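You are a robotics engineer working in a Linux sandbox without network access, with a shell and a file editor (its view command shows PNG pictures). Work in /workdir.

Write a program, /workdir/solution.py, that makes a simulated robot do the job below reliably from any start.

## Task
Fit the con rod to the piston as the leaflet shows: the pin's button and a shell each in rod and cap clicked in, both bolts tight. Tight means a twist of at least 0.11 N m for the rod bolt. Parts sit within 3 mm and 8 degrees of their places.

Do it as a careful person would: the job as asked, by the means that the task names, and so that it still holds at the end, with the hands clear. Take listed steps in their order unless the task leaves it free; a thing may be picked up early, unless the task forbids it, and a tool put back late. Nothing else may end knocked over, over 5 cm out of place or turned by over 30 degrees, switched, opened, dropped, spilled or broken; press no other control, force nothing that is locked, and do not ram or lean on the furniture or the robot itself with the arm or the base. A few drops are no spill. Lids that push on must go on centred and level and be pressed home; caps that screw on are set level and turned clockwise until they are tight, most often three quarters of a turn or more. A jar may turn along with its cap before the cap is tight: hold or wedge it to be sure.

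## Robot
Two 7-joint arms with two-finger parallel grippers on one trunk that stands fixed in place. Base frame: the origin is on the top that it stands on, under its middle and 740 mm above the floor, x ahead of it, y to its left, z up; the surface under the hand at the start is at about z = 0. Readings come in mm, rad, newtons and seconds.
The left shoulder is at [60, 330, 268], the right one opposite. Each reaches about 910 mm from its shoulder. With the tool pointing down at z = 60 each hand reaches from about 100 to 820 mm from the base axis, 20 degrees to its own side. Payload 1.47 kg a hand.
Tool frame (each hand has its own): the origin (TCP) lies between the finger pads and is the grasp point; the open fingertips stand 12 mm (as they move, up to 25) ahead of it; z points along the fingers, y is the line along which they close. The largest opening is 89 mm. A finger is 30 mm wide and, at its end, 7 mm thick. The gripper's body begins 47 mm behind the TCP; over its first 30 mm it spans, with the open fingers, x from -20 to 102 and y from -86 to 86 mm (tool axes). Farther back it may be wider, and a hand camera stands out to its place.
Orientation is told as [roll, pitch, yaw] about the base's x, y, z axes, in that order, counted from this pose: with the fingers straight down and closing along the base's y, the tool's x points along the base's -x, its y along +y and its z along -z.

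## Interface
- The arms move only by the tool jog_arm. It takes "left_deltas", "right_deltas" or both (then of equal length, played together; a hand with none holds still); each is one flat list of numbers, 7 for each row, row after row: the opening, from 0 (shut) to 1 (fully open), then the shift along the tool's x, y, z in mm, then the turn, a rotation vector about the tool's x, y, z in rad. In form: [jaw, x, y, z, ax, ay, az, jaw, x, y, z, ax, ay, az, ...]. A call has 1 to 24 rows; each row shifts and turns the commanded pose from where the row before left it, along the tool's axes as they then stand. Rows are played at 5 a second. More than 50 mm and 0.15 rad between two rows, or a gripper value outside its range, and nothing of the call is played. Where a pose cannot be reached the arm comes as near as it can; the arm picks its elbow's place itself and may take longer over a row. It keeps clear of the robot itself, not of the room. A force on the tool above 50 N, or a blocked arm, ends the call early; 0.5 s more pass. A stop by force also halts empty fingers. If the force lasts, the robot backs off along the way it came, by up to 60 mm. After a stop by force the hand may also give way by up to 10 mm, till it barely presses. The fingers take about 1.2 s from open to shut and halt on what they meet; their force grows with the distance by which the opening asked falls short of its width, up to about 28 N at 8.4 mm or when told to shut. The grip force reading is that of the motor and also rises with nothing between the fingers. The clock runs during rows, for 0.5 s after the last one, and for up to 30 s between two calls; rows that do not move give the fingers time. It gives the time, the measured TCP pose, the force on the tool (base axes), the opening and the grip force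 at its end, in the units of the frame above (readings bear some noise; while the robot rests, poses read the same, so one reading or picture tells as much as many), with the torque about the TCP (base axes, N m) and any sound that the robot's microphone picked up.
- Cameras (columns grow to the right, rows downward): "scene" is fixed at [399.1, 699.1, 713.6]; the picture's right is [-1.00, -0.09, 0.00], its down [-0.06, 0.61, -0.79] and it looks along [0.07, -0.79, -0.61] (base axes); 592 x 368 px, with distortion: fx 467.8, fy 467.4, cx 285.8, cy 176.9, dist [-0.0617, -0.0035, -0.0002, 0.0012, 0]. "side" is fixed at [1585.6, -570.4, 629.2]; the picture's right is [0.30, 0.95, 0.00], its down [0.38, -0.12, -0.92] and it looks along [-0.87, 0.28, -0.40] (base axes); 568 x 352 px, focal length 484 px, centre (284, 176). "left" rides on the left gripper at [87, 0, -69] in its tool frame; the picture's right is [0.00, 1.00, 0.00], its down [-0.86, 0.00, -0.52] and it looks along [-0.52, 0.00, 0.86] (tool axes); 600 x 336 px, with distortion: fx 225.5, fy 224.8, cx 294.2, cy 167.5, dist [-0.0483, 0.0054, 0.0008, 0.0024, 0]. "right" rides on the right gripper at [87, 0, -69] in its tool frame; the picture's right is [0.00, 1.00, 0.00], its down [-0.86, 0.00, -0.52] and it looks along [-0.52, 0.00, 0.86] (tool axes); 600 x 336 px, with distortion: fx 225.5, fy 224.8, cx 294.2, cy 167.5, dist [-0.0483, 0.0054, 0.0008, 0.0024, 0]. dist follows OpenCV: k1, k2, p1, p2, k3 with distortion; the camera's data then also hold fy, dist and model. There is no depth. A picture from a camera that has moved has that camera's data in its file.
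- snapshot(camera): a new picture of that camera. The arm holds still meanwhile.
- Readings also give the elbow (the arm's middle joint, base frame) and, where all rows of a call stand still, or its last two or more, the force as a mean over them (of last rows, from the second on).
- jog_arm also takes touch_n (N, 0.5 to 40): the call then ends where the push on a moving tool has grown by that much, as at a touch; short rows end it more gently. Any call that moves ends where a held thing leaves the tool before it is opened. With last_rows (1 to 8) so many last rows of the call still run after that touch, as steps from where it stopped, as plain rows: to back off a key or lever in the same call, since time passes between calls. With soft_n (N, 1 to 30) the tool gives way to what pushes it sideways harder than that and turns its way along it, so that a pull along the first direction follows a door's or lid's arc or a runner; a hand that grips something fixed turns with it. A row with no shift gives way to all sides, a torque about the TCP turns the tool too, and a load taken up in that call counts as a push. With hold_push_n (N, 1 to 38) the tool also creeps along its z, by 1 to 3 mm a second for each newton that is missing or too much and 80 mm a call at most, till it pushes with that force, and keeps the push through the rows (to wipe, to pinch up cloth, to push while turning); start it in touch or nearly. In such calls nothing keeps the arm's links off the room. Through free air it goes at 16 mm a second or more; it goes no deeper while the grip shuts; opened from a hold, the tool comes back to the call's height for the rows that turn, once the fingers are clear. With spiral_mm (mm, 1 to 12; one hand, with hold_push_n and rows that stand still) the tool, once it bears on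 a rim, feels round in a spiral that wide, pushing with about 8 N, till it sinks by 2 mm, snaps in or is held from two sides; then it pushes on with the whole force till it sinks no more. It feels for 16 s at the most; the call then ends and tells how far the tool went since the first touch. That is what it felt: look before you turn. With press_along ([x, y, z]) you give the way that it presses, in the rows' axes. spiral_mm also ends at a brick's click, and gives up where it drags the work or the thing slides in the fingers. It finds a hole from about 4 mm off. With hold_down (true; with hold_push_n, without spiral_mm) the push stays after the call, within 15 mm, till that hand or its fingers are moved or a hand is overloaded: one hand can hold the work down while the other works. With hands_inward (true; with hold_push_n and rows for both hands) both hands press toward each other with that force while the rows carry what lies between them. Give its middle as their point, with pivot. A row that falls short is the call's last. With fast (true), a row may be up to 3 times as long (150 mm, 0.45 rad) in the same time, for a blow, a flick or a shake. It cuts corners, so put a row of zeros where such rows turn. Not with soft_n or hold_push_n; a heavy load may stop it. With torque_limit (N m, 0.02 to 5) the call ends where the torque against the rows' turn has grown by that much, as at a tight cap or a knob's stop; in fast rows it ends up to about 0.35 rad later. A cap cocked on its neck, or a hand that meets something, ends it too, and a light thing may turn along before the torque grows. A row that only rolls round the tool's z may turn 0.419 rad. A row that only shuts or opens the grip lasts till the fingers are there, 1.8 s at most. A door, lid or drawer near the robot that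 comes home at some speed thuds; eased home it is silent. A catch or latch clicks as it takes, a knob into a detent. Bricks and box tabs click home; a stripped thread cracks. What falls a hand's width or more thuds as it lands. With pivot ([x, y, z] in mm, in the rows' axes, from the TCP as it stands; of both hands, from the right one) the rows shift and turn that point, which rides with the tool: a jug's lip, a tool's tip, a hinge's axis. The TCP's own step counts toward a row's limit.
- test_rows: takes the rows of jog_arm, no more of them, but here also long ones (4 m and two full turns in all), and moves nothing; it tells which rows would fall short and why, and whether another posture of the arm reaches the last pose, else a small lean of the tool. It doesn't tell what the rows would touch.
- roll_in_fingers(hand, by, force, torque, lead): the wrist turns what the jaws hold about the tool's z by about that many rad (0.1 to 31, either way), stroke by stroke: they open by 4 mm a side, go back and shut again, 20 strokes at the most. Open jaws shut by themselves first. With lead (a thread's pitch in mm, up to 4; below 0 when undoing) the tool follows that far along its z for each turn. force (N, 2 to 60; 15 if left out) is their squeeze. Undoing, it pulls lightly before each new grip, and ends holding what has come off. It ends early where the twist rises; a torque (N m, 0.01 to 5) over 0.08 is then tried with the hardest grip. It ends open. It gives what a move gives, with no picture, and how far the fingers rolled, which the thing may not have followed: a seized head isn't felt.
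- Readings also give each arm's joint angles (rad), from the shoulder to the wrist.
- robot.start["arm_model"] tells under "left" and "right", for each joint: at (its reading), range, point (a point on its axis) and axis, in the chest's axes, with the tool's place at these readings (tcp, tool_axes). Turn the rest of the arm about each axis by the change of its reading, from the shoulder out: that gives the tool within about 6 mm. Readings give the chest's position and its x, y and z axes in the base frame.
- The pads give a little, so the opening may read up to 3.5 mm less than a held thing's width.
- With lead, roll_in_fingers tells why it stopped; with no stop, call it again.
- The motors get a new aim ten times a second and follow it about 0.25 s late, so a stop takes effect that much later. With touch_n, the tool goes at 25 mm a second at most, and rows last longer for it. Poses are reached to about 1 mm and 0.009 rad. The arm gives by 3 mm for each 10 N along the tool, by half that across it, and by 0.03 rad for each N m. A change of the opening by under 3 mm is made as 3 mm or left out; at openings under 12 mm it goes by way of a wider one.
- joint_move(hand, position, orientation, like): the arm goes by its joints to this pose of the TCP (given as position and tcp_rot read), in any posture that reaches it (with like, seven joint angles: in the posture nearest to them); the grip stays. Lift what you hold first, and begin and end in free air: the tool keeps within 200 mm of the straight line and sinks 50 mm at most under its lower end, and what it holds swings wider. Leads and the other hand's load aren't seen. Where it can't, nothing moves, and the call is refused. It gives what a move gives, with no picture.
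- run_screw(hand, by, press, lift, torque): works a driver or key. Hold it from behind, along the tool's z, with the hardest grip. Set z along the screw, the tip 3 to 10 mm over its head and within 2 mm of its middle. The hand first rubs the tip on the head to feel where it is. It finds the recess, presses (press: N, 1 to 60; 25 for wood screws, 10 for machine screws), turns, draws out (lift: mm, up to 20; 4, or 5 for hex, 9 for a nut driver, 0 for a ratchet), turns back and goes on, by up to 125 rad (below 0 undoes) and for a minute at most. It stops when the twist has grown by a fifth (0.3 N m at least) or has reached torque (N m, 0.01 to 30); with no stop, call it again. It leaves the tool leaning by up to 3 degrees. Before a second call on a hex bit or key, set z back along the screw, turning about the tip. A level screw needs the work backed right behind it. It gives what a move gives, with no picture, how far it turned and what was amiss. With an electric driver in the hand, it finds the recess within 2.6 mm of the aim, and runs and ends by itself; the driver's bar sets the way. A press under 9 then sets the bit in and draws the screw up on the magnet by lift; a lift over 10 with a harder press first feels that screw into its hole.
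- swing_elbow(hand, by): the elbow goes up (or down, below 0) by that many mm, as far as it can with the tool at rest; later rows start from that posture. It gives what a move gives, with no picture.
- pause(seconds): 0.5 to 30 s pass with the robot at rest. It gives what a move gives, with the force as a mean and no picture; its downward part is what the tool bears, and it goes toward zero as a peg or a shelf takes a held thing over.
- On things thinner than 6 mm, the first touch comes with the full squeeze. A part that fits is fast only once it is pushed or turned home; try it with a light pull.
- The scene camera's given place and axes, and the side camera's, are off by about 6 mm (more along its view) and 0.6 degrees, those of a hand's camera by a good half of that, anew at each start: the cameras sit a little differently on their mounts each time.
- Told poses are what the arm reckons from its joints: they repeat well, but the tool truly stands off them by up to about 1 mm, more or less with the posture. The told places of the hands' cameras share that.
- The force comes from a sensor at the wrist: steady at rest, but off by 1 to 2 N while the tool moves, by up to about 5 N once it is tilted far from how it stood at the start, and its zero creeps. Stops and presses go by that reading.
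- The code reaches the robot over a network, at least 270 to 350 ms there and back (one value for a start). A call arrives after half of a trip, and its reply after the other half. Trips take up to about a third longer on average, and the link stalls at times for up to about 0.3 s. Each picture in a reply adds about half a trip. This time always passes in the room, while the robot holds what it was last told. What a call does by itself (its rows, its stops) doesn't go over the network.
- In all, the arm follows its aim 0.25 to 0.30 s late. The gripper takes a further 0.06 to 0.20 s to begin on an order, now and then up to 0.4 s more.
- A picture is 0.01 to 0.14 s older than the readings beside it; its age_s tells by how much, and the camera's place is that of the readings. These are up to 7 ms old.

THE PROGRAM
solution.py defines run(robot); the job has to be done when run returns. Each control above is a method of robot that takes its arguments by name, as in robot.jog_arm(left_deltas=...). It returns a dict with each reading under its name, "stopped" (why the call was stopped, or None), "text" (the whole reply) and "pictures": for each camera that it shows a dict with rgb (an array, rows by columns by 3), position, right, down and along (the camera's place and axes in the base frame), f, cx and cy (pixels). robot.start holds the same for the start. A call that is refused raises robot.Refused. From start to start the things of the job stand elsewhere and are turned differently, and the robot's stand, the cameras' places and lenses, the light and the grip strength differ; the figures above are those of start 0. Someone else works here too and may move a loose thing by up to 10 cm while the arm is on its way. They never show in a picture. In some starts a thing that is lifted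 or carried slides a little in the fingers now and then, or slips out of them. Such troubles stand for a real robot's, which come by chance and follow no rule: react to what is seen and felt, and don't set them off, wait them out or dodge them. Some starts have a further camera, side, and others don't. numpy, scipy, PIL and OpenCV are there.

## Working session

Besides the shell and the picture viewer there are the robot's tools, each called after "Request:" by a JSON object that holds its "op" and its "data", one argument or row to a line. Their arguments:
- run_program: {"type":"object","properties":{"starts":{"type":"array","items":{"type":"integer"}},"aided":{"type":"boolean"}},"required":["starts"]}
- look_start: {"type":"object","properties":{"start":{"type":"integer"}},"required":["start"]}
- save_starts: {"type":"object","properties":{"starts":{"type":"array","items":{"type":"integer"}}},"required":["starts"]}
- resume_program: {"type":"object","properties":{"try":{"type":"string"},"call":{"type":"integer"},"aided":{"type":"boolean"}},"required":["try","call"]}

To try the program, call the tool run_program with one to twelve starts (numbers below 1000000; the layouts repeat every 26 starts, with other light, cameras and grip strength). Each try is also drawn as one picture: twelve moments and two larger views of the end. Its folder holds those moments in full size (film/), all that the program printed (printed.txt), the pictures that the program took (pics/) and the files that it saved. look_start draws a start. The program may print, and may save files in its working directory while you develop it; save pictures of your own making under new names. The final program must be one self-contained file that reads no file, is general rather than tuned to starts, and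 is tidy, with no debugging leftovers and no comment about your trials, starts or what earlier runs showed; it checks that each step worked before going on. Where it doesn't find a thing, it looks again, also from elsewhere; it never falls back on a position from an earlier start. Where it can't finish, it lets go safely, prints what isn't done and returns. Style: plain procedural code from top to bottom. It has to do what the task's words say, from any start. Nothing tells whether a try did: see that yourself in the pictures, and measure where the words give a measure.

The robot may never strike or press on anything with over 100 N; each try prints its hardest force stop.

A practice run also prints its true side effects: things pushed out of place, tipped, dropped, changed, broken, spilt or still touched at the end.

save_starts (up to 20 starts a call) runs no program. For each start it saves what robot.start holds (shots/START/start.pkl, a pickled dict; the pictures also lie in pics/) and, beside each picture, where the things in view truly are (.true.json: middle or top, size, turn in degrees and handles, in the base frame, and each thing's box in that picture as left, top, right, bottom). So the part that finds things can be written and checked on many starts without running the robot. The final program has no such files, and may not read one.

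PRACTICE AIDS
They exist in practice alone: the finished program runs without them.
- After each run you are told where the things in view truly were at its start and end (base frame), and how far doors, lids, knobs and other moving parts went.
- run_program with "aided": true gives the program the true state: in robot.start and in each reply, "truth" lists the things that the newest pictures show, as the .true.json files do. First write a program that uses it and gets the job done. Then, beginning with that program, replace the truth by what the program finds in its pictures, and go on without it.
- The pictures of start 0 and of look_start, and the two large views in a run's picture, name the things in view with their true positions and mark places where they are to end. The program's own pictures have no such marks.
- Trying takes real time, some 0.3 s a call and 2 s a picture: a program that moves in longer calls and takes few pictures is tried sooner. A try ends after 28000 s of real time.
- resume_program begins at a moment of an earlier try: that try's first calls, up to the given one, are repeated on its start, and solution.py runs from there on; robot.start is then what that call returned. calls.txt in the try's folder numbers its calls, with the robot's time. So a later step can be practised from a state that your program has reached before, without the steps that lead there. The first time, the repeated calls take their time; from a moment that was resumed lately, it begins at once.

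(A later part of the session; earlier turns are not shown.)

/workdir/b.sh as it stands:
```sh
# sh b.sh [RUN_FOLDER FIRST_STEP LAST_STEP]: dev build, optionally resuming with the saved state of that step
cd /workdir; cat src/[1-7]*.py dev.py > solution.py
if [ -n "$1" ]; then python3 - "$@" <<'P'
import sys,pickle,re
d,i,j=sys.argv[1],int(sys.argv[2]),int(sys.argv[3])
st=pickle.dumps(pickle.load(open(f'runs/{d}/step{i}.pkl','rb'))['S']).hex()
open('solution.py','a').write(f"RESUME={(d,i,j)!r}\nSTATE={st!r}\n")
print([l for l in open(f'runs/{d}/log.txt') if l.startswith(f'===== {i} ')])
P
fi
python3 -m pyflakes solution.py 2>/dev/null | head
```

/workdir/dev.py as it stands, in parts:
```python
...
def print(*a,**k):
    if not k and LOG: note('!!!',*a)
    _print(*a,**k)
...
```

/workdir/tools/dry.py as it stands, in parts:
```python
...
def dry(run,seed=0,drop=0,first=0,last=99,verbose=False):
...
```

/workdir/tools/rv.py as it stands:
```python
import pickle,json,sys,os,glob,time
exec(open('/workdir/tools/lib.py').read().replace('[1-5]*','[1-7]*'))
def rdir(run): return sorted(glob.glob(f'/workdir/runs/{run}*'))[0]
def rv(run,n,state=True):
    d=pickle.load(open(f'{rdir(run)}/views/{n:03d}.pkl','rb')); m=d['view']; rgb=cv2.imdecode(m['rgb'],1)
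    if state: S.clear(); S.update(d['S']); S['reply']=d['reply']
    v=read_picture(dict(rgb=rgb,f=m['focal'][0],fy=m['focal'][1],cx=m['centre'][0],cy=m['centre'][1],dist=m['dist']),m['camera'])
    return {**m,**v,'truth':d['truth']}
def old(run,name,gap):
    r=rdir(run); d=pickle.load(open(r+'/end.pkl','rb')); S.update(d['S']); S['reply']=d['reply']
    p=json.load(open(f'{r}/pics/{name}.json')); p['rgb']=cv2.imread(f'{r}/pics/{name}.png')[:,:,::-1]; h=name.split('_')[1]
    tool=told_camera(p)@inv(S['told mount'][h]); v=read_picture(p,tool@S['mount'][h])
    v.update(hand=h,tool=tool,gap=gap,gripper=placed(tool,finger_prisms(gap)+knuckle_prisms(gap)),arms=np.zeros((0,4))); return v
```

```bash
cd /workdir; cat > tools/dryall.sh <<'E'
# dryall.sh: dry runs of all saved layouts on two cores (env SEED, DROP)
export OMP_NUM_THREADS=1; cd /workdir
python3 tools/dry.py ${A:-037_start11,037_start15,037_start19,037_start21,037_start23,033_start18,037_start13,032_start22,032_start24} > /tmp/a.txt 2>&1 &
python3 tools/dry.py ${B:-031_start10,031_start12,031_start5,031_start7,031_start8,032_start14,032_start16,032_start17,032_start20} > /tmp/b.txt 2>&1; wait
cat /tmp/a.txt /tmp/b.txt | sed 's/; trying again//; s/ lay where no hand could take it/ untakeable/' | awk '/^==/{printf "\n%s:",$2;next}{gsub(/^ +/,"");printf " %s;",$0}' | cut -c1-${W:-330}
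E
sh tools/dryall.sh
```

```text
037_start11: turn; turn; put down bright shell; handover lined cap [0]; OK 28s calls 382 paths 45 failed 0 in 4s;
037_start15: turn; turn; handover lined cap [0]; OK 69s calls 422 paths 54 failed 5 in 47s;
037_start19: turn; turn; handover lined cap [0]; OK 22s calls 377 paths 43 failed 0 in 3s;
037_start21: turn; turn; drag dowel 0 [ 298. -135.    8.]; the second dowel: the dowel untakeable; drag dowel 0 [ 320. -173.    8.]; the second dowel: the dowel untakeable; handover lined cap [0]; OK 32s calls 375 paths 47 failed 0 in 3s;
037_start23: turn; turn; drag dowel 0 [ 98. -87.   8.]; the first dowel: the dowel untakeable; handover lined cap [16]; handover lined cap [0]; OK 30s calls 429 paths 45 failed 0 in 4s;
033_start18: put down copper shell; put down bright shell; handover lined cap [2]; drag bolt 0 [107.  24.   6.]; the first bolt: the bolt untakeable; OK 27s calls 388 paths 44 failed 0 in 5s;
037_start13: handover lined cap [0]; OK 23s calls 355 paths 41 failed 0 in 5s;
032_start22: drag button 0 [383. 118.  10.]; the pin's button: the button untakeable; handover lined cap [0]; OK 48s calls 361 paths 46 failed 4 in 24s;
032_start24: put down copper shell; handover lined cap [3]; OK 29s calls 396 paths 41 failed 0 in 10s;
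031_start10: handover lined cap [0]; OK 23s calls 342 paths 39 failed 0 in 4s;
031_start12: handover lined cap [2]; OK 22s calls 335 paths 39 failed 0 in 6s;
031_start5: handover lined cap [0]; OK 24s calls 347 paths 39 failed 0 in 6s;
031_start7: handover lined cap [2]; OK 25s calls 353 paths 39 failed 0 in 9s;
031_start8: handover lined cap [1]; OK 32s calls 358 paths 42 failed 1 in 14s;
032_start14: handover lined cap [2]; OK 22s calls 319 paths 39 failed 0 in 7s;
032_start16: handover lined cap [0]; drag bolt 0 [148. 217.   6.]; the second bolt: the bolt untakeable; put down bolt; OK 31s calls 363 paths 43 failed 0 in 6s;
032_start17: handover lined cap [2]; put down bolt; OK 23s calls 371 paths 43 failed 0 in 5s;
032_start20: handover lined cap [2]; OK 27s calls 325 paths 40 failed 1 in 12s;
```

```bash
cd /workdir; sh b.sh; cat > tools/res.py <<'E'
# res.py RUN: troubles and last step of each try
import glob,sys,re
for f in sorted(glob.glob(f'/workdir/runs/{sys.argv[1]}*/log.txt')):
    L=open(f).read().split('\n'); o=[]
    for l in L:
        if 'leant' in l or 'thud' in l or 'TEST DROP' in l: o.append('@'+l.split()[0]+' '+(re.search(r'(the \w+ \w+ leant[^\]]*|thud|TEST DROP)',l) or [l[-60:]])[0])
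    print(f.split('/')[-2],L[-2],o)
E
python3 tools/res.py 037
```

```text
037_start11 ===== end 959s []
037_start13 ===== end 885s []
037_start15 ===== end 413s ['@84 the left forearm leant on something up to 15 N']
037_start19 ===== end 938s []
037_start21 ===== end 968s []
037_start23 ===== end 1146s ['@681 leant on something up to 53 N head pan tilt: [0.995 1.019]] ']
```

Request:
{"op": "run_program", "data": {
  "starts": [119,122,126,129,128,118,120,121,124,105],
  "aided": true
}}

```text
start 119: the program ran to its end; ended at 1455 s after 572 calls; force stops 0; side effects: none; picture: runs/039_start119/film.png
truly, at the start (base frame, mm): con rod middle [70.0, 151.0, 12.0], turned 151.0 degrees; gudgeon pin middle [80.0, -179.0, 26.0], turned -90.0 degrees; rod cap middle [265.0, -110.0, 17.0], turned 63.0 degrees; ring dowel middle [115.0, -128.0, 8.0], turned -86.0 degrees; ring dowel middle [160.0, -161.0, 8.0], turned 74.0 degrees; pin button middle [153.0, -272.0, 10.0], turned -86.0 degrees; copper bearing shell middle [274.0, 68.0, 13.0], turned -160.0 degrees; bright bearing shell middle [285.0, 372.0, 13.0], turned 178.0 degrees; rod bolt middle [304.0, -24.0, 6.0], turned 95.0 degrees; rod bolt middle [42.0, -113.0, 6.0], turned 147.0 degrees; leaflet middle [456.0, 341.0, 133.0], turned -85.0 degrees; parts carton middle [580.0, -440.0, 35.0], turned -93.0 degrees; slipper piston middle [160.0, 0.0, 45.0], turned -90.0 degrees
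truly, at the end (base frame, mm): con rod middle [160.0, 0.0, 115.0], turned -90.0 degrees; gudgeon pin middle [160.0, 0.0, 53.0], turned 90.0 degrees; rod cap middle [160.0, 1.0, 211.0], turned -90.0 degrees; ring dowel middle [160.0, 34.0, 196.0], turned -52.0 degrees; ring dowel middle [160.0, -34.0, 196.0], turned 88.0 degrees; pin button middle [128.0, 0.0, 54.0], turned -90.0 degrees; copper bearing shell middle [160.0, 0.0, 181.0], turned -90.0 degrees; bright bearing shell middle [160.0, 1.0, 207.0], turned -90.0 degrees; rod bolt middle [160.0, 34.0, 211.0], turned -64.0 degrees; rod bolt middle [160.0, -34.0, 211.0], turned -61.0 degrees
the first dowel: the fingers did not get hold of the dowel; trying again
The rod is fitted to the piston.

start 122: the program ran to its end; ended at 1606 s after 701 calls; force stops 0; side effects: none; picture: runs/039_start122/film.png
truly, at the start (base frame, mm): con rod middle [689.0, -272.0, 12.0], turned 56.0 degrees; gudgeon pin middle [382.0, -71.0, 26.0], turned 135.0 degrees; rod cap middle [647.0, -442.0, 17.0], turned 152.0 degrees; ring dowel middle [331.0, -338.0, 8.0], turned 112.0 degrees; ring dowel middle [331.0, -131.0, 8.0], turned -166.0 degrees; pin button middle [555.0, -332.0, 10.0], turned -107.0 degrees; copper bearing shell middle [674.0, -540.0, 17.0], turned 55.0 degrees; bright bearing shell middle [706.0, -599.0, 12.0], turned -174.0 degrees; rod bolt middle [360.0, -196.0, 6.0], turned 172.0 degrees; rod bolt middle [243.0, 30.0, 6.0], turned 49.0 degrees; leaflet middle [439.0, -657.0, 133.0], turned 139.0 degrees; slipper piston middle [453.0, -255.0, 45.0], turned 135.0 degrees
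truly, at the end (base frame, mm): con rod middle [452.0, -254.0, 115.0], turned 135.0 degrees; gudgeon pin middle [453.0, -254.0, 53.0], turned 135.0 degrees; rod cap middle [452.0, -254.0, 211.0], turned -45.0 degrees; pin button middle [475.0, -231.0, 54.0], turned 135.0 degrees; copper bearing shell middle [452.0, -254.0, 181.0], turned 135.0 degrees; bright bearing shell middle [452.0, -254.0, 207.0], turned -45.0 degrees; rod bolt middle [428.0, -230.0, 211.0], turned -148.0 degrees; rod bolt middle [477.0, -278.0, 211.0], turned -80.0 degrees; leaflet middle [439.0, -657.0, 133.0], turned 139.0 degrees
the pin's button: the button has left the fingers; trying again
the pin's button: the button lay where no hand could take it; trying again
the pin's button: the part is not where it was; trying again
the shell in the rod: the copper shell has left the fingers; trying again
the first bolt: the bolt has left the fingers; trying again
the first bolt: the bolt lay where no hand could take it; trying again
the first bolt: the bolt lay where no hand could take it; trying again
the second bolt: the bolt lay where no hand could take it; trying again
The rod is fitted to the piston.

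start 126: the program ran to its end; ended at 1421 s after 561 calls; force stops 1, the hardest at 50 N; side effects: none; picture: runs/039_start126/film.png
truly, at the start (base frame, mm): con rod middle [569.0, -136.0, 12.0], turned 52.0 degrees; gudgeon pin middle [241.0, 70.0, 26.0], turned 135.0 degrees; rod cap middle [461.0, -277.0, 17.0], turned 2.0 degrees; ring dowel middle [281.0, 56.0, 8.0], turned 54.0 degrees; ring dowel middle [320.0, 165.0, 8.0], turned 159.0 degrees; pin button middle [-42.0, 75.0, 10.0], turned -115.0 degrees; copper bearing shell middle [704.0, -242.0, 13.0], turned 67.0 degrees; bright bearing shell middle [431.0, -186.0, 13.0], turned 34.0 degrees; rod bolt middle [442.0, 72.0, 6.0], turned 71.0 degrees; rod bolt middle [102.0, 120.0, 6.0], turned 133.0 degrees; slipper piston middle [311.0, -113.0, 45.0], turned 135.0 degrees; leaflet middle [349.0, -561.0, 133.0], turned 129.0 degrees
truly, at the end (base frame, mm): con rod middle [311.0, -113.0, 115.0], turned -44.0 degrees; gudgeon pin middle [311.0, -113.0, 53.0], turned 135.0 degrees; rod cap middle [311.0, -113.0, 211.0], turned -44.0 degrees; ring dowel middle [335.0, -137.0, 196.0], turned 5.0 degrees; ring dowel middle [287.0, -89.0, 196.0], turned 113.0 degrees; pin button middle [333.0, -90.0, 54.0], turned 142.0 degrees; copper bearing shell middle [311.0, -113.0, 181.0], turned 135.0 degrees; bright bearing shell middle [311.0, -113.0, 207.0], turned -44.0 degrees; rod bolt middle [335.0, -137.0, 211.0], turned -18.0 degrees; rod bolt middle [287.0, -89.0, 211.0], turned 104.0 degrees; leaflet middle [349.0, -561.0, 133.0], turned 129.0 degrees
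the pin's button: the button lay where no hand could take it; trying again
the pin's button: the button lay where no hand could take it; trying again
the pin's button: the part is not where it was; trying again
The rod is fitted to the piston.

start 129: the program ran to its end; ended at 1464 s after 581 calls; force stops 0; side effects: none; picture: runs/039_start129/film.png
truly, at the start (base frame, mm): con rod middle [712.0, -304.0, 12.0], turned 42.0 degrees; gudgeon pin middle [382.0, -71.0, 26.0], turned 135.0 degrees; rod cap middle [317.0, -314.0, 17.0], turned 159.0 degrees; ring dowel middle [598.0, -183.0, 8.0], turned -88.0 degrees; ring dowel middle [515.0, -188.0, 8.0], turned 166.0 degrees; pin button middle [370.0, -137.0, 10.0], turned -148.0 degrees; copper bearing shell middle [754.0, -541.0, 13.0], turned 171.0 degrees; bright bearing shell middle [652.0, -596.0, 13.0], turned 167.0 degrees; rod bolt middle [358.0, -187.0, 6.0], turned 128.0 degrees; rod bolt middle [180.0, 4.0, 6.0], turned -47.0 degrees; leaflet middle [423.0, -645.0, 133.0], turned 147.0 degrees; slipper piston middle [453.0, -255.0, 45.0], turned 135.0 degrees
truly, at the end (base frame, mm): con rod middle [452.0, -254.0, 115.0], turned 135.0 degrees; gudgeon pin middle [452.0, -254.0, 53.0], turned 134.0 degrees; rod cap middle [453.0, -254.0, 211.0], turned 135.0 degrees; ring dowel middle [477.0, -278.0, 196.0], turned -76.0 degrees; ring dowel middle [428.0, -230.0, 196.0], turned 139.0 degrees; pin button middle [475.0, -232.0, 54.0], turned 134.0 degrees; copper bearing shell middle [452.0, -254.0, 181.0], turned 135.0 degrees; bright bearing shell middle [453.0, -254.0, 207.0], turned -45.0 degrees; rod bolt middle [428.0, -230.0, 211.0], turned 96.0 degrees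; rod bolt middle [476.0, -278.0, 211.0], turned 95.0 degrees; leaflet middle [423.0, -645.0, 133.0], turned 147.0 degrees
the rod in the piston: the right arm found no way; trying again
the rod in the piston: the right arm found no way; trying again
the rod in the piston: the right arm found no way; trying again
the first bolt: the bolt lay where no hand could take it; trying again
The rod is fitted to the piston.

start 128: the program ran to its end; ended at 1731 s after 713 calls; force stops 0; side effects: none; picture: runs/039_start128/film.png
truly, at the start (base frame, mm): con rod middle [612.0, -382.0, 12.0], turned 33.0 degrees; gudgeon pin middle [312.0, -71.0, 26.0], turned 135.0 degrees; rod cap middle [413.0, -439.0, 17.0], turned 136.0 degrees; ring dowel middle [510.0, -241.0, 8.0], turned -98.0 degrees; pin button middle [311.0, -378.0, 10.0], turned -92.0 degrees; copper bearing shell middle [786.0, -611.0, 13.0], turned 47.0 degrees; bright bearing shell middle [615.0, -195.0, 13.0], turned 51.0 degrees; rod bolt middle [27.0, -140.0, 6.0], turned -86.0 degrees; rod bolt middle [317.0, 41.0, 6.0], turned 117.0 degrees; slipper piston middle [382.0, -255.0, 45.0], turned 135.0 degrees; leaflet middle [373.0, -705.0, 133.0], turned 124.0 degrees
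truly, at the end (base frame, mm): con rod middle [382.0, -254.0, 115.0], turned -45.0 degrees; gudgeon pin middle [382.0, -254.0, 54.0], turned 135.0 degrees; rod cap middle [382.0, -254.0, 211.0], turned -45.0 degrees; ring dowel middle [358.0, -230.0, 196.0], turned -155.0 degrees; pin button middle [405.0, -232.0, 54.0], turned 135.0 degrees; copper bearing shell middle [382.0, -254.0, 181.0], turned -45.0 degrees; bright bearing shell middle [382.0, -254.0, 207.0], turned 135.0 degrees; rod bolt middle [358.0, -230.0, 211.0], turned 104.0 degrees; rod bolt middle [406.0, -278.0, 211.0], turned 97.0 degrees; parts carton middle [-226.0, -240.0, 35.0], turned 132.0 degrees
the rod in the piston: the rod has left the fingers; trying again
the second bolt: the bolt did not go into its seat; trying again
the second bolt: the bolt did not go into its seat; trying again
The rod is fitted to the piston.

start 118: the program ran to its end; ended at 1169 s after 473 calls; force stops 0; side effects: none; picture: runs/039_start118/film.png
truly, at the start (base frame, mm): con rod middle [645.0, -352.0, 12.0], turned 54.0 degrees; gudgeon pin middle [382.0, -71.0, 26.0], turned 135.0 degrees; rod cap middle [752.0, -419.0, 17.0], turned -147.0 degrees; ring dowel middle [519.0, -47.0, 8.0], turned 47.0 degrees; ring dowel middle [141.0, -181.0, 8.0], turned -85.0 degrees; pin button middle [284.0, 8.0, 10.0], turned 40.0 degrees; copper bearing shell middle [676.0, -623.0, 13.0], turned 91.0 degrees; bright bearing shell middle [626.0, -190.0, 13.0], turned -17.0 degrees; rod bolt middle [331.0, 59.0, 6.0], turned 83.0 degrees; rod bolt middle [291.0, -329.0, 6.0], turned 159.0 degrees; leaflet middle [344.0, -608.0, 133.0], turned 140.0 degrees; slipper piston middle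 [453.0, -255.0, 45.0], turned 135.0 degrees
truly, at the end (base frame, mm): con rod middle [452.0, -254.0, 115.0], turned 135.0 degrees; gudgeon pin middle [453.0, -254.0, 53.0], turned 135.0 degrees; rod cap middle [452.0, -254.0, 211.0], turned -45.0 degrees; ring dowel middle [428.0, -230.0, 196.0], turned 29.0 degrees; ring dowel middle [476.0, -278.0, 196.0], turned -44.0 degrees; pin button middle [475.0, -232.0, 54.0], turned -45.0 degrees; copper bearing shell middle [452.0, -254.0, 181.0], turned 136.0 degrees; bright bearing shell middle [452.0, -254.0, 207.0], turned -44.0 degrees; rod bolt middle [476.0, -278.0, 211.0], turned 123.0 degrees; rod bolt middle [428.0, -230.0, 211.0], turned 103.0 degrees; leaflet middle [344.0, -608.0, 133.0], turned 140.0 degrees
The rod is fitted to the piston.

start 120: the program ran to its end; ended at 1353 s after 556 calls; force stops 0; side effects: none; picture: runs/039_start120/film.png
truly, at the start (base frame, mm): con rod middle [650.0, -245.0, 12.0], turned 11.0 degrees; gudgeon pin middle [312.0, 0.0, 26.0], turned 135.0 degrees; rod cap middle [462.0, -333.0, 17.0], turned -38.0 degrees; ring dowel middle [514.0, -21.0, 8.0], turned 128.0 degrees; ring dowel middle [375.0, 72.0, 8.0], turned 172.0 degrees; pin button middle [340.0, -53.0, 10.0], turned -163.0 degrees; copper bearing shell middle [678.0, -428.0, 13.0], turned -19.0 degrees; bright bearing shell middle [506.0, -196.0, 13.0], turned 37.0 degrees; rod bolt middle [124.0, -233.0, 7.0], turned 18.0 degrees; rod bolt middle [300.0, -268.0, 6.0], turned -153.0 degrees; leaflet middle [288.0, -600.0, 133.0], turned 151.0 degrees; slipper piston middle [382.0, -184.0, 45.0], turned 135.0 degrees
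truly, at the end (base frame, mm): con rod middle [382.0, -183.0, 115.0], turned -45.0 degrees; gudgeon pin middle [382.0, -184.0, 53.0], turned 134.0 degrees; rod cap middle [382.0, -183.0, 211.0], turned -45.0 degrees; ring dowel middle [406.0, -207.0, 196.0], turned 99.0 degrees; pin button middle [405.0, -161.0, 54.0], turned -45.0 degrees; copper bearing shell middle [382.0, -183.0, 181.0], turned -45.0 degrees; bright bearing shell middle [382.0, -183.0, 207.0], turned -45.0 degrees; rod bolt middle [358.0, -160.0, 211.0], turned -12.0 degrees; rod bolt middle [406.0, -207.0, 211.0], turned -131.0 degrees; leaflet middle [288.0, -600.0, 133.0], turned 151.0 degrees
the second bolt: the bolt lay where no hand could take it; trying again
the second bolt: the bolt lay where no hand could take it; trying again
the second bolt: the bolt lay where no hand could take it; trying again
The rod is fitted to the piston.

start 121: the program ran to its end; ended at 1299 s after 505 calls; force stops 1, the hardest at 50 N; side effects: none; picture: runs/039_start121/film.png
truly, at the start (base frame, mm): con rod middle [694.0, -422.0, 12.0], turned 48.0 degrees; gudgeon pin middle [382.0, -71.0, 26.0], turned 135.0 degrees; rod cap middle [540.0, -387.0, 17.0], turned -170.0 degrees; ring dowel middle [202.0, -180.0, 8.0], turned 149.0 degrees; ring dowel middle [210.0, 110.0, 8.0], turned 34.0 degrees; pin button middle [285.0, 93.0, 10.0], turned -36.0 degrees; copper bearing shell middle [660.0, -578.0, 13.0], turned -56.0 degrees; bright bearing shell middle [487.0, -496.0, 13.0], turned -131.0 degrees; rod bolt middle [483.0, -86.0, 6.0], turned 139.0 degrees; rod bolt middle [128.0, -61.0, 6.0], turned -111.0 degrees; leaflet middle [392.0, -663.0, 133.0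], turned 133.0 degrees; slipper piston middle [453.0, -255.0, 45.0], turned 135.0 degrees
truly, at the end (base frame, mm): con rod middle [452.0, -254.0, 115.0], turned 134.0 degrees; gudgeon pin middle [452.0, -255.0, 53.0], turned 135.0 degrees; rod cap middle [452.0, -254.0, 211.0], turned 134.0 degrees; pin button middle [475.0, -232.0, 54.0], turned 135.0 degrees; copper bearing shell middle [452.0, -254.0, 181.0], turned -46.0 degrees; bright bearing shell middle [452.0, -254.0, 207.0], turned 133.0 degrees; rod bolt middle [476.0, -279.0, 211.0], turned 41.0 degrees; rod bolt middle [428.0, -230.0, 211.0], turned -164.0 degrees; leaflet middle [394.0, -666.0, 133.0], turned 133.0 degrees
The rod is fitted to the piston.

start 124: the program ran to its end; ended at 1205 s after 483 calls; force stops 0; side effects: none; picture: runs/039_start124/film.png
truly, at the start (base frame, mm): con rod middle [712.0, -301.0, 12.0], turned 75.0 degrees; gudgeon pin middle [382.0, -71.0, 26.0], turned 135.0 degrees; rod cap middle [608.0, -207.0, 17.0], turned -170.0 degrees; ring dowel middle [463.0, -120.0, 8.0], turned -96.0 degrees; ring dowel middle [546.0, -135.0, 8.0], turned -47.0 degrees; pin button middle [539.0, -384.0, 10.0], turned -171.0 degrees; copper bearing shell middle [758.0, -501.0, 13.0], turned 174.0 degrees; bright bearing shell middle [524.0, -499.0, 13.0], turned -27.0 degrees; rod bolt middle [162.0, 39.0, 6.0], turned 123.0 degrees; rod bolt middle [308.0, -282.0, 6.0], turned 150.0 degrees; leaflet middle [457.0, -681.0, 133.0], turned 124.0 degrees; slipper piston middle [453.0, -255.0, 45.0], turned 135.0 degrees
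truly, at the end (base frame, mm): con rod middle [453.0, -255.0, 115.0], turned 134.0 degrees; gudgeon pin middle [453.0, -254.0, 53.0], turned 134.0 degrees; rod cap middle [453.0, -254.0, 211.0], turned -46.0 degrees; ring dowel middle [476.0, -279.0, 196.0], turned -138.0 degrees; ring dowel middle [429.0, -230.0, 196.0], turned -31.0 degrees; pin button middle [476.0, -232.0, 54.0], turned 135.0 degrees; copper bearing shell middle [453.0, -255.0, 181.0], turned 134.0 degrees; bright bearing shell middle [453.0, -254.0, 207.0], turned 134.0 degrees; rod bolt middle [476.0, -279.0, 211.0], turned 95.0 degrees; rod bolt middle [429.0, -230.0, 211.0], turned 125.0 degrees
The rod is fitted to the piston.

start 105: the program ran to its end; ended at 1398 s after 595 calls; force stops 1, the hardest at 50 N; side effects: none; picture: runs/039_start105/film.png
truly, at the start (base frame, mm): con rod middle [628.0, -359.0, 12.0], turned 35.0 degrees; gudgeon pin middle [382.0, -71.0, 26.0], turned 135.0 degrees; rod cap middle [497.0, -486.0, 17.0], turned -173.0 degrees; ring dowel middle [520.0, -72.0, 8.0], turned 145.0 degrees; ring dowel middle [331.0, -118.0, 8.0], turned -25.0 degrees; pin button middle [428.0, -384.0, 10.0], turned 86.0 degrees; copper bearing shell middle [695.0, -688.0, 13.0], turned -157.0 degrees; bright bearing shell middle [641.0, -179.0, 13.0], turned -3.0 degrees; rod bolt middle [408.0, 50.0, 6.0], turned 0.0 degrees; rod bolt middle [512.0, -163.0, 6.0], turned 74.0 degrees; leaflet middle [347.0, -629.0, 133.0], turned 129.0 degrees; slipper piston middle [453.0, -255.0, 45.0], turned 135.0 degrees
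truly, at the end (base frame, mm): con rod middle [452.0, -254.0, 115.0], turned 134.0 degrees; gudgeon pin middle [452.0, -254.0, 53.0], turned 135.0 degrees; rod cap middle [452.0, -254.0, 211.0], turned 134.0 degrees; ring dowel middle [476.0, -279.0, 196.0], turned 132.0 degrees; ring dowel middle [429.0, -230.0, 196.0], turned -12.0 degrees; pin button middle [475.0, -232.0, 54.0], turned -45.0 degrees; copper bearing shell middle [452.0, -254.0, 181.0], turned -46.0 degrees; bright bearing shell middle [452.0, -254.0, 207.0], turned 134.0 degrees; rod bolt middle [476.0, -279.0, 211.0], turned 73.0 degrees; rod bolt middle [428.0, -230.0, 211.0], turned 48.0 degrees; leaflet middle [347.0, -629.0, 133.0], turned 129.0 degrees
the shell in the cap: the bright shell has left the fingers; trying again
the shell in the cap: the part is not where it was; trying again
the first bolt: the bolt has left the fingers; trying again
The rod is fitted to the piston.
```

```bash
cd /workdir; ls; wc -l src/*.py; python3 tools/res.py 039
```

```text
b.sh
base.py
cal
dev.py
exp.py
exp_jm.py
exp_lib.py
pics
runs
shots
solution.py
src
src_bak_033
src_bak_036
src_bak_feed
start0
tools
v
   168 src/10_kin.py
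   157 src/20_world.py
   289 src/30_motion.py
   260 src/40_fit.py
    87 src/45_shapes.py
   148 src/55_look.py
   228 src/57_find.py
   198 src/58_grasp.py
   327 src/60_handle.py
   252 src/65_fit_in.py
   173 src/70_job.py
  2287 total
039_start105 ===== end 926s []
039_start118 ===== end 848s []
039_start119 ===== end 1095s []
039_start120 ===== end 928s []
039_start121 ===== end 883s []
039_start122 ===== end 1018s []
039_start124 ===== end 876s []
039_start126 ===== end 978s []
039_start128 ===== end 1281s ['@75 thud', '@442 the right forearm leant on something up to 29 N', '@443 the right forearm leant on something up to 25 N']
039_start129 ===== end 1081s []
```

```bash
cd /workdir; cat dev.py; cat tools/lg.sh; cat tools/res.py; ls runs | tail -12; ls runs/039_start126
```

```text
# ---------------- development helpers (not part of the final program)
import time,pickle,os,traceback
np.set_printoptions(precision=2,suppress=True,linewidth=170)
def slim(v): return {**{k:x for k,x in v.items() if k not in ('light','slants','rgb','free','green','shade','foreign')},'rgb':v['rgb'].astype(np.uint8)}
def dump(tag,views=()):
    pickle.dump(dict(views=[slim(v) for v in views],S={k:x for k,x in S.items() if k not in ('robot','reply')},reply={k:x for k,x in S['reply'].items() if k!='pictures'}),open(tag+'.pkl','wb'))
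def T2vec(T): return np.r_[T[:3,3],np.degrees(rotvec(T[:3,:3]))]
class Logged:
    def __init__(s,robot): s.r=robot; s.start=robot.start; s.Refused=robot.Refused; s.f=open('log.txt','w'); s.n=0; s.t=time.time()
    def __getattr__(s,name):
        def f(**k):
            short={a[:(1 if 'deltas' in a else 4)]:(len(b)//7 if 'deltas' in a else np.round(b,2).tolist() if isinstance(b,list) else b) for a,b in k.items() if a not in('position','orientation','like','hand')}
            h=k.get('hand') or k.get('camera') or ('left' if 'left_deltas' in k else 'right'); s.n+=1
            try: r=getattr(s.r,name)(**k)
            except s.Refused as e: s.n-=1; note('  ',name,short,'REFUSED',str(e)[:40],joints(h),np.array(k.get('like',0))*MIRROR[h],np.array(k.get('position',0)).round()); raise
            if STRESS and name in('joint_move','jog_arm') and h in S.get('held',{}) and len(S['held'])==1 and LAST.get('drop') and not r['stopped'] and S['jaw'][h]==0 and r[h+'_position'][2]>90 and np.random.uniform()<STRESS:
                LAST['drop']=False; s.r.jog_arm(**{h+'_deltas':[min(1,(S['held'][h]['width']+25)/89),0,0,0,0,0,0]*2}); r=s.r.jog_arm(**{h+'_deltas':[0.]*14}); s.n+=2; r['stopped']='TEST DROP'
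            if name=='snapshot': note(s.n,name,h); LAST['truth']=r.get('truth'); return r
            if 'like' in k: open('jm.txt','a').write(' '.join(map(str,[s.n,h,*np.round(k['like'],3),*r[h+'_joint angles'],*(arm_room(h,np.array([k['like'],r[h+'_joint angles']])*MIRROR[h]).round() if 'F' in S else (0,0))]))+'\n')
            extra=[l for l in r['text'].split('\n') if not l.startswith(('clock','left_','right_','chest','left joints','right joints','stopped','hardest press','stops so far'))]
            note(s.n,name[:5],h[0],short or '',r[h+'_position'],'f',r[h+'_contact_force'],'g',r[h+'_finger_gap'],(r['stopped'] or '').replace('the force on the tool changed by as much as was asked; the commanded pose now lies on the row','touch|').split('|')[0][:150],extra or '',('dq %.2f'%np.abs(np.array(r[h+'_joint angles'])-k['like']).max() if 'like' in k else ''))
            return r
        return f
import re
def note(*a): print(re.sub(r'np.float64|array|[\'(){},]','',' '.join(map(str,a))).replace('  ',' '),file=LOG[0].f,flush=True)
LOG=[]; LAST={}
def logged(robot): LOG.append(Logged(robot)); return LOG[0]
_align=align
def align(sights,search):
    amount,q=_align(sights,search); LAST['all']=LAST.get('all',[])+[([(v,m,displaced(T,amount@w),c) for v,m,T,w,c in sights],q)]; return amount,q
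def overlay(tag,sights):
    v=sights[-1][0]; px=[seen_edges(v,m,T,c)[1] for w,m,T,c in sights if w is v]
    a=np.concatenate(px) if len(sights)==1 or tag!='refresh' else px[-1]
    if not len(a): a=np.array([[200,100],[400,300]])
    lo,hi=np.maximum(a.min(0)-25,0).astype(int),(a.max(0)+25).astype(int); k=min(4,420/(hi-lo).max())
    im=cv2.resize((255*(v['rgb'][lo[1]:hi[1],lo[0]:hi[0],::-1]/255.)**.65).astype(np.uint8),None,fx=k,fy=k,interpolation=cv2.INTER_CUBIC)
    for i,p in enumerate(px):
        for x,y in (p-lo+.5)*k: cv2.circle(im,(int(x),int(y)),0,[(0,0,255),(0,255,255),(255,0,255),(255,255,0)][i%4],-1)
    os.makedirs('dbg',exist_ok=True); cv2.imwrite('dbg/%03d_%s.png'%(LOG[0].n,tag),im)
def watch(name,show):
    f=globals()[name]
    def g(*a,**k):
        LAST['all']=[]; t=time.time(); before=dict(S.get('held',{})); r=f(*a,**k); qs=LAST['all']
        txt=show(r,before,*a)
        if txt is not None:
            note('   #',name,txt,np.array([q for _,q in qs[-4:]]) if name in DRAW else '','%.0fs'%(time.time()-t) if time.time()-t>3 else '')
            if name in DRAW and qs: overlay(name,max(qs[-4:] if name=='refresh' else qs[-1:],key=lambda e:e[1])[0] if name not in('examine','identify') else [(a[0][-1],SHAPES[r['kind']],r['T'],a[0][-1]['gripper'])] if name=='identify' else [(r,SHAPES[S['held'][a[0]]['kind']],r['tool']@S['held'][a[0]]['part'],gripper_prisms(a[0]))])
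        return r
    globals()[name]=g
DRAW=('examine','refresh','insert_and_look','identify')
def _n(o): return o and (o['hand'],[i for k in HOLDS for i,h in enumerate(HOLDS[k]) if h is o['hold']][:1],round(o['cost'],1))
NAMES={'rod':'con rod','pin':'gudgeon pin','button':'pin button','dowel':'ring dowel','copper shell':'copper bearing shell','bright shell':'bright bearing shell','cap':'rod cap','lined cap':'rod cap','bolt':'rod bolt'}
def versus(kind,T,R):
    ts=[t for t in (LAST.get('truth') or []) if t['name']==NAMES[kind]]
    if not ts: return 'TRUE?'
    c=apply(T,MIDDLE[kind]); t=min(ts,key=lambda t:norm(t['centre']-c)); tilt=np.degrees(np.arccos(min(abs(T[2,2]),1)))
    return 'TRUE',((t['centre']-c)@R).round(1),'tilt %d/%.0f'%(t['tilt'],tilt)
watch('examine',lambda r,b,h:(S['held'][h]['kind'],(T2vec(S['held'][h]['part']@inv(b[h]['part'])@frame(b[h]['pad']))-np.r_[b[h]['pad'],0,0,0]).round(1),versus(S['held'][h]['kind'],LAST['tool']@S['held'][h]['part'],pose(h)[:3,:3])))
watch('refresh',lambda r,b,v:(apply(r,v['tool'][:3,3])-v['tool'][:3,3],{n[:3]:T2vec(inv(S['F'])@fitted(n)).round(1).tolist() for n in ('piston','rod','lined cap') if n in S['fitted']},[(t['yaw'],t['centre'][2]) for t in LAST.get('truth') or [] if t['name']=='slipper piston']))
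watch('identify',lambda r,b,vs,p:r and (r['kind'],r['rest'],round(r['score'],2),centre(r).round(),(centre(r)-centre(p)).round(1),versus(r['kind'],r['T'],np.eye(3))))
watch('review',lambda r,b,*a:[(p['kind'][:3]+str(p['rest']),int(100*p['score'])) for p in S['loose']])
watch('fetch',lambda r,b,*a:(r['hand'],round(r['cost'],1),r['poses'][1][:3,2]))
watch('take',lambda r,b,p,o:(p['kind'],_n(o)))
watch('press',lambda r,b,k,*a:(k,round(r,1)))
watch('insert',lambda r,b,n,k,s:(k,(inv(s())@fitted(n))[:3,3].round(1)))
watch('drag_clear',lambda r,b,p:(p['kind'],centre(p).round()));watch('turn_round',lambda r,b:'');watch('lay_aside',lambda r,b,p:p['kind']);watch('put_down',lambda r,b,*a:'');watch('hand_over',lambda r,b,*a:'')
VIEWS=[]
_look=look
def look(hand):
    v=_look(hand); LAST['tool']=v['tool']; LAST['tools']=LAST.get('tools',[])[-3:]+[v['tool']]; m=slim(v); m['rgb']=cv2.imencode('.png',m['rgb'])[1]
    os.makedirs('views',exist_ok=True); pickle.dump(dict(view=m,truth=LAST.get('truth'),S={k:x for k,x in S.items() if k not in ('robot','reply')},reply={k:x for k,x in S['reply'].items() if k!='pictures'}),open('views/%03d.pkl'%LOG[0].n,'wb')); return v
_do_step=do_step
def do_step(name,*a):
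    i=[s[0] for s in STEPS].index(name); LAST['drop']=True; dump('step%d'%i); note('=====',i,name,'call',LOG[0].n,'%.0fs'%(time.time()-LOG[0].t)); _do_step(name,*a)
_print=print
def print(*a,**k):
    if not k and LOG: note('!!!',*a)
    _print(*a,**k)
_run=run
def run(robot):
    robot=logged(robot)
    try: (resume(robot) if RESUME else _run(robot))
    except Exception: note(traceback.format_exc()); raise
    finally: note('===== end %.0fs'%(time.time()-LOG[0].t)); dump('end')
RESUME=None; STRESS=0
def resume(robot):
    d,i,j=RESUME; S.update(pickle.loads(bytes.fromhex(STATE))); S.update(robot=robot,reply=robot.start)
    for step in STEPS[i:j]: do_step(*step)
# lg.sh RUN [from step] [to step]: the notes of a log without the plain moves
f=$(ls -d /workdir/runs/$1* | head -1)/log.txt
awk -v a="${2:-0}" -v b="${3:-99}" '/^===== [0-9]/{s=$2+0;on=(s>=a&&s<=b)} on||(a<0)' $f | grep -E "#|=====|!!!|stopped|heard|went since|Error|roll${X:+|$X}" | grep -v -E "# (review|take${N:+|$N})|REFUSED" | sed -E 's/stopped in row/row/; s/right hand: |left hand: //; s/ pis:.*\] \[/ [/; s/jog_a //; s/ +/ /g; s/\. / /g' | cut -c1-${W:-150}
# res.py RUN: troubles and last step of each try
import glob,sys,re
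for f in sorted(glob.glob(f'/workdir/runs/{sys.argv[1]}*/log.txt')):
    L=open(f).read().split('\n'); o=[]
    for l in L:
        if 'leant' in l or 'thud' in l or 'TEST DROP' in l: o.append('@'+l.split()[0]+' '+(re.search(r'(the \w+ \w+ leant[^\]]*|thud|TEST DROP)',l) or [l[-60:]])[0])
    print(f.split('/')[-2],L[-2],o)
038_start21
038_start7
039_start105
039_start118
039_start119
039_start120
039_start121
039_start122
039_start124
039_start126
039_start128
039_start129
calls.txt
dbg
end.pkl
film
film.png
jm.txt
log.txt
pics
printed.txt
solution.py
step0.pkl
step1.pkl
step10.pkl
step11.pkl
step12.pkl
step13.pkl
step2.pkl
step3.pkl
step4.pkl
step5.pkl
step6.pkl
step7.pkl
step8.pkl
step9.pkl
views
```

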